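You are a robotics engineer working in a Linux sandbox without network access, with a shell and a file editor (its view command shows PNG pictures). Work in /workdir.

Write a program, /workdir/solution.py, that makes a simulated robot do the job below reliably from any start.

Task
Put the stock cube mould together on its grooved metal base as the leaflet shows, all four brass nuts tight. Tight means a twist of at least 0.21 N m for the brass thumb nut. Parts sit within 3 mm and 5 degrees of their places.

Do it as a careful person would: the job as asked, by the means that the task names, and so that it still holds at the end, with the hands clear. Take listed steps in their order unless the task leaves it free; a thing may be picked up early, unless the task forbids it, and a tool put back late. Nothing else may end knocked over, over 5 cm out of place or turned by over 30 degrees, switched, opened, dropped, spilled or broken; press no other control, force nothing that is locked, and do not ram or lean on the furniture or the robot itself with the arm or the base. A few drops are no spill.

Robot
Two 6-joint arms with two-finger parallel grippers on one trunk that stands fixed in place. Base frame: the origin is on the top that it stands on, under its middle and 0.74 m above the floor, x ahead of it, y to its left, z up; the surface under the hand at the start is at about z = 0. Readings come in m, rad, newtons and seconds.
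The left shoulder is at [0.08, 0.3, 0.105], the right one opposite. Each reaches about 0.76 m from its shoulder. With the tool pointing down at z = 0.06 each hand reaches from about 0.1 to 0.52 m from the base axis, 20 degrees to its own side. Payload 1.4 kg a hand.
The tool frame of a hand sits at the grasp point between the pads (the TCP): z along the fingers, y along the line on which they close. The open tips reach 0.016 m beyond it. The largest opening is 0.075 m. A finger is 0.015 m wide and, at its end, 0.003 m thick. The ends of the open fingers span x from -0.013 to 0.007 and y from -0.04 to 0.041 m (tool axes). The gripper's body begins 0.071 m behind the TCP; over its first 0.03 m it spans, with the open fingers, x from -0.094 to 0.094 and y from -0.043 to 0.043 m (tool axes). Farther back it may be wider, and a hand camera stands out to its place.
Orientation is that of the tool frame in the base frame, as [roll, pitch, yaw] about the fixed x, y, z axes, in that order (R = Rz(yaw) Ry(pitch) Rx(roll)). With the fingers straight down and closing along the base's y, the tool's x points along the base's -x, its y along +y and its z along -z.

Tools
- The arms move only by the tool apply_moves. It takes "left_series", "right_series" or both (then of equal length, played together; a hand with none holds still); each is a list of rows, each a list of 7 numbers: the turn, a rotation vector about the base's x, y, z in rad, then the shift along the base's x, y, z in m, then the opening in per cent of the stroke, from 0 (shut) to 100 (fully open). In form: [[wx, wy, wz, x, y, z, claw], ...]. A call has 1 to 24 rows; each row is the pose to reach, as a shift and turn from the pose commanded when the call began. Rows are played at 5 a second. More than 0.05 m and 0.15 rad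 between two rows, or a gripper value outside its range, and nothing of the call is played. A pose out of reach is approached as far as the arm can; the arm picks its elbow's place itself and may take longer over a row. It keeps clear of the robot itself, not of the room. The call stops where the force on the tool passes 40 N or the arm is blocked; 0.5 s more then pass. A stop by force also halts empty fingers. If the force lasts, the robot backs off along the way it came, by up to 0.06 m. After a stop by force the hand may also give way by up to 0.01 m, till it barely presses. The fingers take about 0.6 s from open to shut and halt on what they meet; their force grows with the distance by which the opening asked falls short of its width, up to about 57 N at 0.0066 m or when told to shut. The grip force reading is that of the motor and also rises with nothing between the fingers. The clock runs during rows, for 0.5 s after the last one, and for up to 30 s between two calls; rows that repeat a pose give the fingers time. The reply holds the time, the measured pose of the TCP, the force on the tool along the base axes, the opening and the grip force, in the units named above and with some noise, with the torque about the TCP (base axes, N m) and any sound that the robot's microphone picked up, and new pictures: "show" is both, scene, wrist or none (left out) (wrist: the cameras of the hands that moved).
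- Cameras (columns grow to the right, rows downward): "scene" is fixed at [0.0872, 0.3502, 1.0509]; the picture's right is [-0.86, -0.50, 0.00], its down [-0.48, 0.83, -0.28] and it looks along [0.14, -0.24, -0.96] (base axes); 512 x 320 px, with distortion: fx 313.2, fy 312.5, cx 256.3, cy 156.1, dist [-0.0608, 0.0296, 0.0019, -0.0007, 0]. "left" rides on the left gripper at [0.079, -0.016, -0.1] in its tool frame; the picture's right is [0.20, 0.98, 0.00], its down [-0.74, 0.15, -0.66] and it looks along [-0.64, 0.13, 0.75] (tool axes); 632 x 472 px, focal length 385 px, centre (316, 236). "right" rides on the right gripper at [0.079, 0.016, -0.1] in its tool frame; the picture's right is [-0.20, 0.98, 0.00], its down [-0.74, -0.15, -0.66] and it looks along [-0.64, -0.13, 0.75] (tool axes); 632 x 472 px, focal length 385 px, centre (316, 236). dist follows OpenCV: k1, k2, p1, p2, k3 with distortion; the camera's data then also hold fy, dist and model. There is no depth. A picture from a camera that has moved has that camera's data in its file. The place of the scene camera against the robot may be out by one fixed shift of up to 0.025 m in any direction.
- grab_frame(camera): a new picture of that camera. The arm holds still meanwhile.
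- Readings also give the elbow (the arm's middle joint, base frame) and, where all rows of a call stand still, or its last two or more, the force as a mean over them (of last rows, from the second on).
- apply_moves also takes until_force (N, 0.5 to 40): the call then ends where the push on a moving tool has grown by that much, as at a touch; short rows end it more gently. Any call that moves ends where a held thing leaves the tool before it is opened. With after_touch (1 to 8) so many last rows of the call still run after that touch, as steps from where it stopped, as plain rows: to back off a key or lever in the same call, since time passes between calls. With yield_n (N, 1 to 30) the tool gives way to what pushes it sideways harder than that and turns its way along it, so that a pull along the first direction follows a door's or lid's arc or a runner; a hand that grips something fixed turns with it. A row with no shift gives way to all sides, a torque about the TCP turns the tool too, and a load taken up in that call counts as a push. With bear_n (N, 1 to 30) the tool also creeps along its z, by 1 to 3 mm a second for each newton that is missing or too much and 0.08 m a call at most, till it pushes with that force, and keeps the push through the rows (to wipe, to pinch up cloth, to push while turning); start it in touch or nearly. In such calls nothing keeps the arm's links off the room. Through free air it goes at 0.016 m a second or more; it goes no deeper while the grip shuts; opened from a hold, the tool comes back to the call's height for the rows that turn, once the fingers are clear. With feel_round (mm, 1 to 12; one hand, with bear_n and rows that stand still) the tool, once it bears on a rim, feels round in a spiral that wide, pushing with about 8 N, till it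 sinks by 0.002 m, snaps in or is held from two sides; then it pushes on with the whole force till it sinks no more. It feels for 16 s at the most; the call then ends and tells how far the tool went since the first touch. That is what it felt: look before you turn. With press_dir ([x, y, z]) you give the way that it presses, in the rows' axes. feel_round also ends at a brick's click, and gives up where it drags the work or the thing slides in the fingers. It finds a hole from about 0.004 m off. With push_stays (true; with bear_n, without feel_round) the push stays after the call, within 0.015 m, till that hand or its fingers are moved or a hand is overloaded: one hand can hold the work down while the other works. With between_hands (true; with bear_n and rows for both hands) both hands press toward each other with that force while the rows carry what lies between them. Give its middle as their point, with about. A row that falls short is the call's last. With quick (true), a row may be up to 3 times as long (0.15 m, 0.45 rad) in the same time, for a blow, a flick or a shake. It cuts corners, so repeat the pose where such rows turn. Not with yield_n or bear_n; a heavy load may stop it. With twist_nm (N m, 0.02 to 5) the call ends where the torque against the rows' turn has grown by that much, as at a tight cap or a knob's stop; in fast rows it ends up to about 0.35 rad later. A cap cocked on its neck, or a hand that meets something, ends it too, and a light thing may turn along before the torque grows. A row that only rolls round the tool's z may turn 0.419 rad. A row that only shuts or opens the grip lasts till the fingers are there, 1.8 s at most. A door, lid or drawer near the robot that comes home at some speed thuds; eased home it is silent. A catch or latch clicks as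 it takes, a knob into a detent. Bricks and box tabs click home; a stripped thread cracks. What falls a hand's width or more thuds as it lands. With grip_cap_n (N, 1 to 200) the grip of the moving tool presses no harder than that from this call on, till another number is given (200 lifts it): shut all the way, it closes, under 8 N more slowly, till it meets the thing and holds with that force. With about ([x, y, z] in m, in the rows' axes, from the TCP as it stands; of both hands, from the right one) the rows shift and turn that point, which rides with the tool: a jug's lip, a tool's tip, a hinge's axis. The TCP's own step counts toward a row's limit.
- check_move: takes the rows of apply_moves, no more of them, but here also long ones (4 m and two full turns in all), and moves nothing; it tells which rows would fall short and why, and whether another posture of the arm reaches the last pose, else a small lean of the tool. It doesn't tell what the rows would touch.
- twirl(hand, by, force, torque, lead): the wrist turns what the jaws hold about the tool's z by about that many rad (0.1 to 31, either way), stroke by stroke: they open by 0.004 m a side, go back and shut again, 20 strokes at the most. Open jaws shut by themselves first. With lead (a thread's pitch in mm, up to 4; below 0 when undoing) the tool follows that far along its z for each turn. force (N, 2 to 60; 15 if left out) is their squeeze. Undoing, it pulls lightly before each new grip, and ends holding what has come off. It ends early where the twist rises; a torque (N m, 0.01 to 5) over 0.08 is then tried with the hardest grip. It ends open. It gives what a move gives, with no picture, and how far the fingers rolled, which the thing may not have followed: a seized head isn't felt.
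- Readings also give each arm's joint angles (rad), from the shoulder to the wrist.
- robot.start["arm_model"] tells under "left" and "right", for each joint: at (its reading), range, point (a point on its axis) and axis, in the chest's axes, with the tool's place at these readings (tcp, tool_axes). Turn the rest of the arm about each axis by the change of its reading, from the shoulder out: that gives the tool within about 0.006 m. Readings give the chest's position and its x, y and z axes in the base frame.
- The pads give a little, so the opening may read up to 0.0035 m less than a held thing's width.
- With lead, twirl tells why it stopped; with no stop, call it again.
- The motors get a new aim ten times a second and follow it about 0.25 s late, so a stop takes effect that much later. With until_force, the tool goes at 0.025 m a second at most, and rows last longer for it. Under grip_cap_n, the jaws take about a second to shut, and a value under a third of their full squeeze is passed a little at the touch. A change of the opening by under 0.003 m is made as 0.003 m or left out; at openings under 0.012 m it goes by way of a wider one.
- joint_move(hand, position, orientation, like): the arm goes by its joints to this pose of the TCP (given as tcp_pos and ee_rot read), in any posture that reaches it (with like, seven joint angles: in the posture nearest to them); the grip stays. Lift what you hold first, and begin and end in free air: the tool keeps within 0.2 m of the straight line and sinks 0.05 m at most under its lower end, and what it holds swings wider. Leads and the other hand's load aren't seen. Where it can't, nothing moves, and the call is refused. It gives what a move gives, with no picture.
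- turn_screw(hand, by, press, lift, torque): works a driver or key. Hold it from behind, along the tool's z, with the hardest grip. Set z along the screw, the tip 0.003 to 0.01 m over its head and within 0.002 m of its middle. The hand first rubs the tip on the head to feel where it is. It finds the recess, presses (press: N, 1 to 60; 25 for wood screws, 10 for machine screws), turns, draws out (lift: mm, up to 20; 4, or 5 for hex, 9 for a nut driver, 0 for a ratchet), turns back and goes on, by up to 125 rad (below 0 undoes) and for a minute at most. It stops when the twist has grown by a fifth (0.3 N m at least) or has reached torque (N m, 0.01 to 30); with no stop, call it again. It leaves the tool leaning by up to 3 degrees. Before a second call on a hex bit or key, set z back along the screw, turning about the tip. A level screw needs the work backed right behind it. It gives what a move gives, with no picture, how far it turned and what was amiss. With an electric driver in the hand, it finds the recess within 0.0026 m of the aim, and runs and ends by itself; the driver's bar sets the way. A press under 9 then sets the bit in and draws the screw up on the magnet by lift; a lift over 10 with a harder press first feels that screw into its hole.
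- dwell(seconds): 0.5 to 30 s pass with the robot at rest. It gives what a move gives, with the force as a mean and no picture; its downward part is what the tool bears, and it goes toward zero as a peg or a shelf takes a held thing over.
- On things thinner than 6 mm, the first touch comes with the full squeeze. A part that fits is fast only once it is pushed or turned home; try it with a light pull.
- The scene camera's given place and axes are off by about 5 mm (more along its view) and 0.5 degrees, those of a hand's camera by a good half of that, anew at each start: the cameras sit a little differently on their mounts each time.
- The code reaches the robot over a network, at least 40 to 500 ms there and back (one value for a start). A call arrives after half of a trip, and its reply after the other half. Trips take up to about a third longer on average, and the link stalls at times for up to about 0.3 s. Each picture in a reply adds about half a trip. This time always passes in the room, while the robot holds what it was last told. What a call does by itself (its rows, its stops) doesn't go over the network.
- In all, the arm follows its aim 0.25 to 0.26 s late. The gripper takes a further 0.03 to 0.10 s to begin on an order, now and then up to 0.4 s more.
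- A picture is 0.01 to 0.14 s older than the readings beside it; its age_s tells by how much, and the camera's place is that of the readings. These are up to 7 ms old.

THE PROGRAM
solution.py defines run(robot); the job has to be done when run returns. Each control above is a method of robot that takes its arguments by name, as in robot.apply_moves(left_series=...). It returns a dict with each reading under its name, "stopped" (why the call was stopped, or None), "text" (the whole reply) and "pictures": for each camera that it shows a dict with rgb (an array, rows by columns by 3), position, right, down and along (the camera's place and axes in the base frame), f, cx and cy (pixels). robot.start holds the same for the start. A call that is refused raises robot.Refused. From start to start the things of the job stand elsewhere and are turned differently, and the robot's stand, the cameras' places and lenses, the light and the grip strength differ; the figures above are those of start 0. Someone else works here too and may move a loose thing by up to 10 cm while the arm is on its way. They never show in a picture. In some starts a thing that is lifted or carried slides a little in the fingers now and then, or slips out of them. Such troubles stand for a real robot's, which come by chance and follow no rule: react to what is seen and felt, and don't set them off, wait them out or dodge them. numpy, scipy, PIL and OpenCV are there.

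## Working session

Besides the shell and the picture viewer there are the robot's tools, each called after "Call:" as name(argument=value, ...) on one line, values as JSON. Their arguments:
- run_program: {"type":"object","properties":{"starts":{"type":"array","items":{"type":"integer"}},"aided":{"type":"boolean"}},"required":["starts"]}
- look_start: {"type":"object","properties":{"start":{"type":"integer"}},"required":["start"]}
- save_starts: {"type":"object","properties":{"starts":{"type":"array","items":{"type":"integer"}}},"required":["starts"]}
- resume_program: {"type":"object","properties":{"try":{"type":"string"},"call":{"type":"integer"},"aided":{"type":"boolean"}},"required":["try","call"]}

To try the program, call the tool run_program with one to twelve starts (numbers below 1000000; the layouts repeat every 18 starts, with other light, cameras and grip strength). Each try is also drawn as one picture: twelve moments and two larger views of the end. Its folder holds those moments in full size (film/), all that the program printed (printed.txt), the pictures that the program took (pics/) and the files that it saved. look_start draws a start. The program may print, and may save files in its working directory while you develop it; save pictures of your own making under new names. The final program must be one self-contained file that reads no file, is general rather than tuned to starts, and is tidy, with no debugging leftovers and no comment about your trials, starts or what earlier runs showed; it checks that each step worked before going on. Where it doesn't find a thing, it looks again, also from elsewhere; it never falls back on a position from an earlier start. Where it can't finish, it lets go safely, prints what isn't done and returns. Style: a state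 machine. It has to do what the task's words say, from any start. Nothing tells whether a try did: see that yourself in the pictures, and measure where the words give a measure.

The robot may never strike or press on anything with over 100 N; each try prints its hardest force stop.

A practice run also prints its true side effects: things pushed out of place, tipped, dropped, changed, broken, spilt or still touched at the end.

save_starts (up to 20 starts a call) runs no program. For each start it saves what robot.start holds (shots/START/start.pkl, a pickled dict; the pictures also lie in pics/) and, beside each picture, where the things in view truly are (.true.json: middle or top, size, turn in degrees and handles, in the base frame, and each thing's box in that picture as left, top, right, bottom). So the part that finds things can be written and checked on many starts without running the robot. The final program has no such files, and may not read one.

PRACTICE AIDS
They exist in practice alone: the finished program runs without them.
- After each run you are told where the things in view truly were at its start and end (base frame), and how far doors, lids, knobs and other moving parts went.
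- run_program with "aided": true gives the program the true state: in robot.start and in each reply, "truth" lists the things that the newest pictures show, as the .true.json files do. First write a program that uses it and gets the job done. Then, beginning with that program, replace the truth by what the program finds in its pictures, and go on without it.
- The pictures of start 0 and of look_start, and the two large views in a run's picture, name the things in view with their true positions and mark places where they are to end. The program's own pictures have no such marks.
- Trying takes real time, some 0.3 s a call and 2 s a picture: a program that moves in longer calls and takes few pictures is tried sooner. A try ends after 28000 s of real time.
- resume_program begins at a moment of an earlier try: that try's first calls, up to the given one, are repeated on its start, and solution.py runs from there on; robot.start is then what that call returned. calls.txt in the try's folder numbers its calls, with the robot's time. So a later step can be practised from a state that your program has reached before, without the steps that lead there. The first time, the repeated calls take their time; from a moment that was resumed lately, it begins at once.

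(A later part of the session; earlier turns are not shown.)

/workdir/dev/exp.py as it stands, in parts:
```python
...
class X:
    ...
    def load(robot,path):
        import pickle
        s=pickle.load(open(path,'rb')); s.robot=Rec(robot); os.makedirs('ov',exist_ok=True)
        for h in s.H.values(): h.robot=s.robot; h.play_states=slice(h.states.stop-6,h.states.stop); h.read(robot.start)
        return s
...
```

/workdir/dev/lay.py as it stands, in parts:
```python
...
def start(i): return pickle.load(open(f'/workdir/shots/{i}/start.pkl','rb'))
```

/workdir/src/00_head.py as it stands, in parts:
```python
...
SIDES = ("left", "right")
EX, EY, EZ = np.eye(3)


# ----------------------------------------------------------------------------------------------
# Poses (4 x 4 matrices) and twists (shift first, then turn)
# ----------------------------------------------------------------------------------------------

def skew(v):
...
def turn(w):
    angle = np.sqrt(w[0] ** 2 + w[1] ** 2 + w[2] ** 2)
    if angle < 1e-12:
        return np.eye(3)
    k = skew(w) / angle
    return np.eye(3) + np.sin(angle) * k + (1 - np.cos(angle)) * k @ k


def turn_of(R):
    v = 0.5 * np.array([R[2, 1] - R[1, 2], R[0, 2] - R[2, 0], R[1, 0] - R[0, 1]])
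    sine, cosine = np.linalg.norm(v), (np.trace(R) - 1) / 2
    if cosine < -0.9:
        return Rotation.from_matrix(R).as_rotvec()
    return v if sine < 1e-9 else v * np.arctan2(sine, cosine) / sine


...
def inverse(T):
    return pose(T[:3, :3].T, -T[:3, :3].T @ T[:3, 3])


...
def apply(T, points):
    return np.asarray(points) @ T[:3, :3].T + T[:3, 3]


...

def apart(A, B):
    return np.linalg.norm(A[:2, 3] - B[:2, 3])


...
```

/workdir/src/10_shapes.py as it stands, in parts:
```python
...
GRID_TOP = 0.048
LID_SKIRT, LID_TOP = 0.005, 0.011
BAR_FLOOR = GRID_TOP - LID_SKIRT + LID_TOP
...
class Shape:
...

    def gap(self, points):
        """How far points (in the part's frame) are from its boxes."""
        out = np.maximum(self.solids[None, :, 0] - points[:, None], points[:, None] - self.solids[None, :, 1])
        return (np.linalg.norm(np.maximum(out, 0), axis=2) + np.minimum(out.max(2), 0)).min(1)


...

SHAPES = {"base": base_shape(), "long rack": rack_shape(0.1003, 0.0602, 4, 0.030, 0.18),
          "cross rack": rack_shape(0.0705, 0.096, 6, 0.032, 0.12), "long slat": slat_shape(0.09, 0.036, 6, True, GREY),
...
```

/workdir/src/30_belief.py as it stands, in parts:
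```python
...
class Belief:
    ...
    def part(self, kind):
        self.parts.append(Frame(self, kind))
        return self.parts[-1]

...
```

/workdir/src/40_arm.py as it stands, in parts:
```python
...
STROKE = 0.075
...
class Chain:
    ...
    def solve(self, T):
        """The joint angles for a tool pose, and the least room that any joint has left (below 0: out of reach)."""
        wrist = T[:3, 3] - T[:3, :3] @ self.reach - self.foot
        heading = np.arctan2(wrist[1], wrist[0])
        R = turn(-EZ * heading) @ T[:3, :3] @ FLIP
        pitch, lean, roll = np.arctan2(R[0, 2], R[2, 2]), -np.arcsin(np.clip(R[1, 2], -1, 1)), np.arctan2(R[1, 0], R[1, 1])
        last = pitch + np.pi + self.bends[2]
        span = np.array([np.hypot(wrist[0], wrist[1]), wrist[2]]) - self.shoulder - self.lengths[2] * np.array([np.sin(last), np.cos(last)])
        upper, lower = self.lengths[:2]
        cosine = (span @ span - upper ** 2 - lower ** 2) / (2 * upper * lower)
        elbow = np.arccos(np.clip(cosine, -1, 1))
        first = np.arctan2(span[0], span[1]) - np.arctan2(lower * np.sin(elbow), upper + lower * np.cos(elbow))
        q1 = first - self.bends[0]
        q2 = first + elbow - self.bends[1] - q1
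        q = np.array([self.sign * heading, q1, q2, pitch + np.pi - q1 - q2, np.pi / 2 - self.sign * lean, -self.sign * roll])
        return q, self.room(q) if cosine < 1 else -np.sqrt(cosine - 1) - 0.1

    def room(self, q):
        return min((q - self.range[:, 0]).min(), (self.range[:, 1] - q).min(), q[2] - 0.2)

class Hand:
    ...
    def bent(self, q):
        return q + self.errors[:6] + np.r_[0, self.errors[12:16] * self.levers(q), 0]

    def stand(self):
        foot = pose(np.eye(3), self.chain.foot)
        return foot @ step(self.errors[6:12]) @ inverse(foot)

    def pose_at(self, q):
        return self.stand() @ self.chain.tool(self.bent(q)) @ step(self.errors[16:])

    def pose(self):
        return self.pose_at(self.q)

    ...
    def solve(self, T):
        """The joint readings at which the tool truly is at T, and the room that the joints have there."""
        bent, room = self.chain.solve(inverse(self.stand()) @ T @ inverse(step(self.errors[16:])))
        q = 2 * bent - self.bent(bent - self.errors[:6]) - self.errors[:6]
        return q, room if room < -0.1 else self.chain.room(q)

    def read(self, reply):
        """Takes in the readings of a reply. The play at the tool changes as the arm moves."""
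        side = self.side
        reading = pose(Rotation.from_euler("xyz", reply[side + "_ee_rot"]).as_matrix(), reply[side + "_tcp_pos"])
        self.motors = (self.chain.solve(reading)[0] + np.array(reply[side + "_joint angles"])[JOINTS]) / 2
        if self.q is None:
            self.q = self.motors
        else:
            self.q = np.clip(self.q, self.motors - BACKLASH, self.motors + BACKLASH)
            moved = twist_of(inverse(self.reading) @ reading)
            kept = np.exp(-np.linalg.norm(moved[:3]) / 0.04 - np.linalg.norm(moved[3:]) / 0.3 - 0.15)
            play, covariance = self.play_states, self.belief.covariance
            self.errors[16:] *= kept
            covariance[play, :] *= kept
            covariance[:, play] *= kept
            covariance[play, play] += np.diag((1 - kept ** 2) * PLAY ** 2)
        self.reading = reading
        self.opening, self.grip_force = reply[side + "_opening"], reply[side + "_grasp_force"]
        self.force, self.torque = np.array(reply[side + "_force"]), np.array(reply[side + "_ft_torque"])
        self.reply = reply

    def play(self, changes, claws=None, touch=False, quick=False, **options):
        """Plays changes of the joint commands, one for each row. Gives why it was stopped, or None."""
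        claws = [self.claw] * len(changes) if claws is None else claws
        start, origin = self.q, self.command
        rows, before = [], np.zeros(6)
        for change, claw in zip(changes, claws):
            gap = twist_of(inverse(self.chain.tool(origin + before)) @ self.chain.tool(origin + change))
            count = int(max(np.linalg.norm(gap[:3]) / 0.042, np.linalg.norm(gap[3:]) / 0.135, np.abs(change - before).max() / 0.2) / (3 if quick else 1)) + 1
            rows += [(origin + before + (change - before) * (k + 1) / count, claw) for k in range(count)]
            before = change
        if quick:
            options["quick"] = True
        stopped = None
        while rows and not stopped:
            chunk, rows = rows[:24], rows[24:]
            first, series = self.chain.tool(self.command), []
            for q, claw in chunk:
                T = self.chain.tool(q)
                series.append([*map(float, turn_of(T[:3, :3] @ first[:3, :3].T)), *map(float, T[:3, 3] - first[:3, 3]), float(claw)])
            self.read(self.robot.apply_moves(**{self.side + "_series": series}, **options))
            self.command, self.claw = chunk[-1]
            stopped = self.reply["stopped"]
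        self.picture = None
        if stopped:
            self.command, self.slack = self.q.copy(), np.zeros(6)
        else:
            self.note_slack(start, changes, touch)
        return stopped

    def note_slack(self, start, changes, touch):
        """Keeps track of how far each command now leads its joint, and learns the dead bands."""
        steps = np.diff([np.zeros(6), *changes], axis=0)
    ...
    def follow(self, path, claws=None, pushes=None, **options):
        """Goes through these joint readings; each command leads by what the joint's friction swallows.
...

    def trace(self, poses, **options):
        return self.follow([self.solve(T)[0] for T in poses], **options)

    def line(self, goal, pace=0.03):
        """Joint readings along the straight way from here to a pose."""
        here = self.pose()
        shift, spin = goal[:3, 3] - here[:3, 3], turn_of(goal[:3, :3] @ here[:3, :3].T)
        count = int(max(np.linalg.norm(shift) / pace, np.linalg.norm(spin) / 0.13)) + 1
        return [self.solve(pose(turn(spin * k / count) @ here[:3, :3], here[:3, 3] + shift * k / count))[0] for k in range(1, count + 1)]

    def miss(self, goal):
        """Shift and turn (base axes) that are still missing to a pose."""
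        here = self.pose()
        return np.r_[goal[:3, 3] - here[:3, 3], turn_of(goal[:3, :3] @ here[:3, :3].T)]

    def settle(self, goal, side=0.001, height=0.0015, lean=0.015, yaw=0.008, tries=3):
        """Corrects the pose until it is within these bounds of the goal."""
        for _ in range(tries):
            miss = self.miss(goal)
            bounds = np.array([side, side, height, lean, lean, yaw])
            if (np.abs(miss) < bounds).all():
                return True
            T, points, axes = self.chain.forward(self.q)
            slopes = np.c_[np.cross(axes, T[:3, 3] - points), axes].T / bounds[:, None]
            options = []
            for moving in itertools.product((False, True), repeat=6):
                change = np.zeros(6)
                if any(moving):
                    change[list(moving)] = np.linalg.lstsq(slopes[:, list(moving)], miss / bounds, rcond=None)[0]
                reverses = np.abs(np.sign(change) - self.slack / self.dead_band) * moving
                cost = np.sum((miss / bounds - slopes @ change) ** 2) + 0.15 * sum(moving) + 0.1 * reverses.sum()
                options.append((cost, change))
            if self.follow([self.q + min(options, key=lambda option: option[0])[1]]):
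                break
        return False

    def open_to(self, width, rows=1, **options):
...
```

```bash
cd /workdir && sed 's/ [lc]0:0.00//g' runs/010_start0/printed.txt | grep -v "pre look\|at look\|^     miss\|\] go None" | cut -c1-120 | head -75
```

```text
  [1] travel None [-1.3  1.7 -2.2 -4.1 -1.   0.1] room 0.29
grip (np.float64(0.5), 3.141592653589793)
  [2] travel None [ -0.2  -2.5  -3.2 -12.1   7.2  -2.1] room 0.28
  [3]  look b112:0.71 l55:0.53 l61:0.50 l66:0.63 l76:0.62 c116:0.80 c126:0.83 c56:0.91 F [-3.7 -2.5 -1.3] op 33.5
  [5]  look b137:0.79 l105:0.73 l96:0.63 l118:0.68 l91:0.69 c57:0.80 c81:0.73 c108:0.76 c137:0.73 c82:0.92 F [3.3 2.6 0.
  [6] travel None [-5.7 -0.4 -2.8  8.2 -9.  -7.6] room 0.38
  [7]  look l112:0.71 F [1.4 0.  1.1] op 33.5
  shut 0.0158 56.6 [-0.5 -0.8  4.8]
  [14] held look l100:0.80 F [-0.8 -0.1 -2.9] op 15.5
  held [ -1.2  -0.8  -0.3 -20.3  -2.3   9.1] [0.7 0.3 0.3 6.1 5.  5.2]
  [15] travel None [ 1.6 -1.3 -4.3 -5.1 -2.7  0.9] room 0.33
  [16]  look b2:1.00 l100:0.82 F [2.4 2.1 0.5] op 15.5
  [18] hover look b80:0.71 l100:0.76 F [ 2.9  4.6 -0.9] op 15.5
  [22] hover look b76:0.76 l100:0.76 F [-0.2  0.  -1.3] op 15.5
  [26]  look b74:0.79 l98:0.87 F [3.  3.7 1.2] op 15.5
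     rel 0.003 [-1.5 -1.2  9.5  6.7 12.1  0.8]
  [28]  look b76:0.71 l98:0.86 F [0.1 1.4 2.4] op 15.5
     rel -0.003 [-2.  -0.4  9.3 13.6 16.   0.5]
  [32] done look b101:0.67 l98:0.60 F [-2.1 -2.2 -1.9] op 29.5
     rel  [-0.2  1.   0.6 -4.6  3.2 -5.5]
     TRUTH mould lid [0.372, 0.117, 0.062] -95.0 2 [0.041, 0.083]
SAVED lid at call 32
BAR 0
grip None
grip (np.float64(0.30000000000000004), 3.141592653589793)
  [33] travel None [ -3.7  -2.9  -2.1 -18.7  26.3  -3.5] room 0.33
  [34]  look b110:0.69 F [1.6 0.  0.4] op 44.5
  shut 0.023 57.1 [ 0.4 -0.4  2.7]
  [41] held look b75:0.89 F [ 0.6 -0.5 -2.5] op 23.0
  held [ 0.2  0.4  0.5  1.3  1.9 -8.6] [ 0.8  0.3  0.5 20.5  7.1  4.6]
  [42] travel None [ 0.3 -0.8  0.  -5.4 -0.7 -2.4] room 0.05
  [43]  look b60:0.77 l93:0.38 b75:0.90 F [-0.7 -2.  -0.9] op 23.0
  [45] hover look b57:0.72 l89:0.43 b75:0.90 F [ 1.4  0.5 -0.2] op 23.0
  [49] hover look b55:0.65 l87:0.42 b75:0.92 F [ 0.1 -0.6 -1.7] op 23.0
  [54]  look b27:0.66 l86:0.62 b75:0.92 F [2.4 3.2 0.5] op 23.0
     rel 0.018 [ 1.4  0.7 16.3  5.7 -4.1 -0. ]
  [56]  look b36:0.68 l86:0.60 b75:0.92 F [1.8 1.5 0.7] op 23.0
     rel 0.008 [ 1.   0.3 11.6  5.1 -4.6 -0.5]
  [58]  look b36:0.58 l86:0.55 b72:0.89 F [1.4 2.7 1.9] op 23.0
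     rel -0.002 [ 0.6  0.2  6.7 -2.6  0.6 -0.2]
  [62] done look b74:0.67 l100:0.44 b104:0.62 F [ 0.7  0.9 -0.8] op 36.0
     rel  [-0.1 -0.1  1.5  7.8  2.6  6.7]
     TRUTH clamp bar [0.365, 0.055, 0.066] 175.0 2 [0.059, 0.072]
BAR 1
grip None
grip None
SAVED bars at call 62
  [63] travel None [-0.8 -1.7 -2.8 -3.7  9.2  1.9] room 0.33
  [64]  look n84:0.85 F [0.2 0.8 0.6] op 45.0
  shut 0.027 57.2 [1.1 0.5 2.2]
  [71] held look n53:0.80 F [-0.2  0.2 -1.3] op 27.0
  held [-0.8  0.1 -0.4 -5.5  0.6  2.6] [ 0.5  0.5  0.6 25.3 12.7 30. ]
  [72] travel None [  -0.3   -0.    -6.6 -141.5   88.2   -4.8] room -0.13
  [73]  look b206:0.68 l147:0.34 b132:0.59 c15:0.88 c13:0.90 c13:0.87 c13:0.62 c13:0.58 n53:0.79 F [0.6 0.8 1.4] op 27.0
  [75] hover look b181:0.77 l127:0.28 b93:0.65 c15:0.82 c15:0.89 c15:0.84 c15:0.56 n53:0.81 F [-2.3 -1.6 -1.8] op 27.0
  [79] hover look b182:0.72 l131:0.37 b63:0.52 c15:0.87 c15:0.96 c15:0.90 c16:0.55 n54:0.84 F [0.6 1.7 3.5] op 27.0
  [84]  look b56:0.57 b0:0.00 l12:0.57 l6:0.66 c11:0.66 n54:0.84 F [ 1.5  2.  19.8] op 26.7
     rel -0.001 [-160.5  -39.5  -73.7   48.5 -222.5   10.6]
     TRUTH brass thumb nut [0.192, -0.074, 0.01] -78.0 13 [-0.003, 0.022]
  [88]  look b63:0.91 b0:0.00 l10:0.78 l4:0.98 c7:0.82 n54:0.83 F [ 1.9  2.9 14.4] op 26.7
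     rel -0.005 [-145.6  -38.9  -74.9   53.9 -183.2  -18.3]
     TRUTH brass thumb nut [0.2, -0.065, 0.009] -79.0 10 [-0.002, 0.021]
  [92]  look b55:0.63 b0:0.00 l12:0.89 l6:0.96 c12:0.93 n53:0.82 F [ 2.7  2.3 16.5] op 26.7
     rel -0.009 [-143.3  -38.3  -74.5   31.8 -199.8   14.2]
     TRUTH brass thumb nut [0.201, -0.063, 0.01] -77.0 12 [-0.002, 0.022]
ight_grasp_force: 57.0
right_joint angles: [0.958, 0.068, 0.0, 2.168, 0.756, 1.593, 0.182]
right_elbow: [0.082, -0.2689, 0.368]
right joints allow a turn about the tool's z of: [1.92, -2.443]
chest position: [0.0001, -0.0, 0.105]
chest axes: [[1.0, 0.0, 0.0001], [0.0, 1.0, 0.0], [-0.0001, 0.0, 1.0]]
SAVED nut at call 92
```

```bash
cd /workdir && python3 - <<'E'
p='src/00_head.py'; s=open(p).read()
s=s.replace('''EX, EY, EZ = np.eye(3)

''','''EX, EY, EZ = np.eye(3)


class Setback(Exception):
    """A step did not work out."""

''')
s=s.replace('''def apart(A, B):''','''def tilt_of(T):
    return np.arccos(np.clip(T[2, 2], -1, 1))


def apart(A, B):''')
open(p,'w').write(s)

p='src/10_shapes.py'; s=open(p).read()
s=s.replace("LID_SKIRT, LID_TOP = 0.005, 0.011","LID_SKIRT, LID_TOP = 0.006, 0.011")
s=s.replace('''    def gap(self, points):''','''    def outline(self):
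        """Points on the edges of the box round the part."""
        length, width, height = self.size
        return np.array([(x, y, z) for x in np.linspace(-length / 2, length / 2, int(length / 0.025) + 2)
                         for y in np.linspace(-width / 2, width / 2, int(width / 0.025) + 2) for z in (0, height)])

    def gap(self, points):''')
s=s.replace('''SHAPES = {''','''def gripper_points(opening, camera):
    """Points on the outside of the fingers, the gripper's body and the camera, in tool axes."""
    points = []
    for z in np.r_[0.016:-0.02:-0.006, -0.03:-0.072:-0.01]:
        back = np.interp(-z, (-0.0145, 0.03, 0.071), (-0.0074, -0.046, -0.09))
        thick = np.interp(-z, (-0.016, 0.0113, 0.045), (0.003, 0.0077, 0.0216))
        for x in np.linspace(back, 0.006, int((0.006 - back) / 0.012) + 2):
            points += [(x, side * min(opening / 2 + y, 0.046), z) for side in (-1, 1) for y in (0, thick)]
    points += itertools.product(np.linspace(-0.094, 0.04, 8), np.linspace(-0.043, 0.043, 5), (-0.071,))
    points += itertools.product((-0.094, 0.04), (-0.043, 0, 0.043), (-0.1, -0.16))
    points += itertools.product((0.055, 0.08, 0.105), camera[1] + np.array([-0.023, 0, 0.023]), (-0.083, -0.13))
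    return np.array(points)


SHAPES = {''')
open(p,'w').write(s)

p='src/40_arm.py'; s=open(p).read()
a=s.index("    def trace(self, poses"); b=s.index("    def miss(self, goal)")
s=s[:a]+'''    def trace(self, poses, **options):
        return self.follow([self.posture(T) for T in poses], **options)

    def posture(self, T):
        """The joint readings for a pose; the tool leans outward about its point if only that reaches it."""
        out = (T[:3, 3] - self.chain.foot) * (1, 1, 0)
        axis = np.cross(out, EZ) / np.linalg.norm(out)
        for lean in np.arange(0, 0.9, 0.02):
            q, room = self.solve(pose(turn(axis * lean) @ T[:3, :3], T[:3, 3]))
            roll = np.clip(q[5], *(self.chain.range[5] + (0.02, -0.02)))
            if room > -0.1 and self.chain.room(np.r_[q[:5], roll]) > 0.015:
                return np.r_[q[:5], roll]
        raise Setback(f"the {self.side} arm can't reach {T[:3, 3].round(3)}")

    def line(self, goal, pace=0.03):
        """Poses along the straight way from here to a goal."""
        here = self.pose()
        shift, spin = goal[:3, 3] - here[:3, 3], turn_of(goal[:3, :3] @ here[:3, :3].T)
        count = int(max(np.linalg.norm(shift) / pace, np.linalg.norm(spin) / 0.13)) + 1
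        return [pose(turn(spin * k / count) @ here[:3, :3], here[:3, 3] + shift * k / count) for k in range(1, count + 1)]

    def go(self, goal, pace=0.025, **options):
        return self.trace(self.line(goal, pace), **options)

    def points(self, opening=None):
        return gripper_points(self.claw * STROKE / 100 if opening is None else opening, self.camera.local[:3, 3])

    def loaded_points(self):
        if self.held is None:
            return self.points()
        return np.r_[self.points(self.opening), apply(self.held.local, self.held.shape.outline())]

'''+s[b:]
s=s.replace('''        for _ in range(tries):
            miss = self.miss(goal)
            bounds = np.array([side, side, height, lean, lean, yaw])
            if (np.abs(miss) < bounds).all():
                return True
''','''        goal, bounds = self.pose_at(self.posture(goal)), np.array([side, side, height, lean, lean, yaw])
        for done in range(tries):
            miss = self.miss(goal)
            if (np.abs(miss) < bounds).all():
                return done
''')
s=s.replace('''"""Corrects the pose until it is within these bounds of the goal."""''','''"""Corrects the pose until it is within these bounds of the goal; gives the number of moves made."""''')
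s=s.replace('''            if self.follow([self.q + min(options, key=lambda option: option[0])[1]]):
                break
        return False
''','''            change = min(options, key=lambda option: option[0])[1]
            if not change.any():
                return done
            self.follow([np.clip(self.q + change, *self.chain.range.T)])
        return tries
''')
s=s.replace('''        if stopped:
            self.command, self.slack = self.q.copy(), np.zeros(6)
        else:
            self.note_slack(start, changes, touch)
        return stopped
''','''        if stopped:
            self.command, self.slack = self.q.copy(), np.zeros(6)
            if "twist_nm" not in options:
                raise Setback(f"the {self.side} arm was stopped: {stopped}")
        else:
            self.note_slack(start, changes, touch)
        return stopped
''')
s=s.replace("        return q, room if room < -0.1 else self.chain.room(q)","        return q, room if room < -0.1 and bent[2] < 0.01 else self.chain.room(q)")
s=s.replace("            if room > -0.1 and self.chain.room(np.r_[q[:5], roll]) > 0.015:","            if abs(roll - q[5]) < 0.15 and self.chain.room(np.r_[q[:5], roll]) > 0.015:")
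s=s.replace("            q, room = self.solve(pose(turn(axis * lean)","            q, _ = self.solve(pose(turn(axis * lean)")
s=s.replace("        return q, room if room < -0.1 and bent[2] < 0.01 else self.chain.room(q)","        return q, self.chain.room(q)")
s=s.replace("        bent, room = self.chain.solve(inverse(self.stand())","        bent = self.chain.solve(inverse(self.stand())")
s=s.replace('''"""The joint angles for a tool pose, and the least room that any joint has left (below 0: out of reach)."""''','''"""The joint angles for a tool pose; out of reach, the elbow comes out straight."""''')
s=s.replace('''        q = np.array([self.sign * heading, q1, q2, pitch + np.pi - q1 - q2, np.pi / 2 - self.sign * lean, -self.sign * roll])
        return q, self.room(q) if cosine < 1 else -np.sqrt(cosine - 1) - 0.1

    def room(self, q):
        return min((q - self.range[:, 0]).min(), (self.range[:, 1] - q).min(), q[2] - 0.2)''','''        return np.array([self.sign * heading, q1, q2, pitch + np.pi - q1 - q2, np.pi / 2 - self.sign * lean, -self.sign * roll])

    def room(self, q):
        """The least angle that any joint has left, with a straight elbow counted as a limit."""
        return min((q - self.range[:, 0]).min(), (self.range[:, 1] - q).min(), (q[2] + self.bends[1] - self.bends[0] - 0.3) / 2)''')
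s=s.replace("self.chain.solve(reading)[0]","self.chain.solve(reading)")
open(p,'w').write(s)
E
grep -n "def solve" -A8 src/40_arm.py | tail -12; python3 - <<'E'
import sys; sys.path.insert(0,'/workdir/dev')
import pickle,cv2,numpy as np
# leaflet geometry from two scene pictures
for i in (0,):
    st=pickle.load(open(f'/workdir/shots/{i}/start.pkl','rb'))
ims=[cv2.imread(f'/workdir/runs/010_start0/im/{n}') for n in ('0014_right.png',)]
import glob
ims=[cv2.imread(f'/workdir/shots/{i}/pics/000_scene.png') for i in (1,3,6,7,10,14)]
cv2.imwrite('/workdir/dev/a.png',np.clip(np.vstack([np.hstack(ims[:3]),np.hstack(ims[3:])])*1.25,0,255).astype('uint8'))
E
```

```text
56-        span = np.array([np.hypot(wrist[0], wrist[1]), wrist[2]]) - self.shoulder - self.lengths[2] * np.array([np.sin(last), np.cos(last)])
57-        upper, lower = self.lengths[:2]
--
130:    def solve(self, T):
131-        """The joint readings at which the tool truly is at T, and the room that the joints have there."""
132-        bent = self.chain.solve(inverse(self.stand()) @ T @ inverse(step(self.errors[16:])))
133-        q = 2 * bent - self.bent(bent - self.errors[:6]) - self.errors[:6]
134-        return q, self.chain.room(q)
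135-
136-    def read(self, reply):
137-        """Takes in the readings of a reply. The play at the tool changes as the arm moves."""
138-        side = self.side
```

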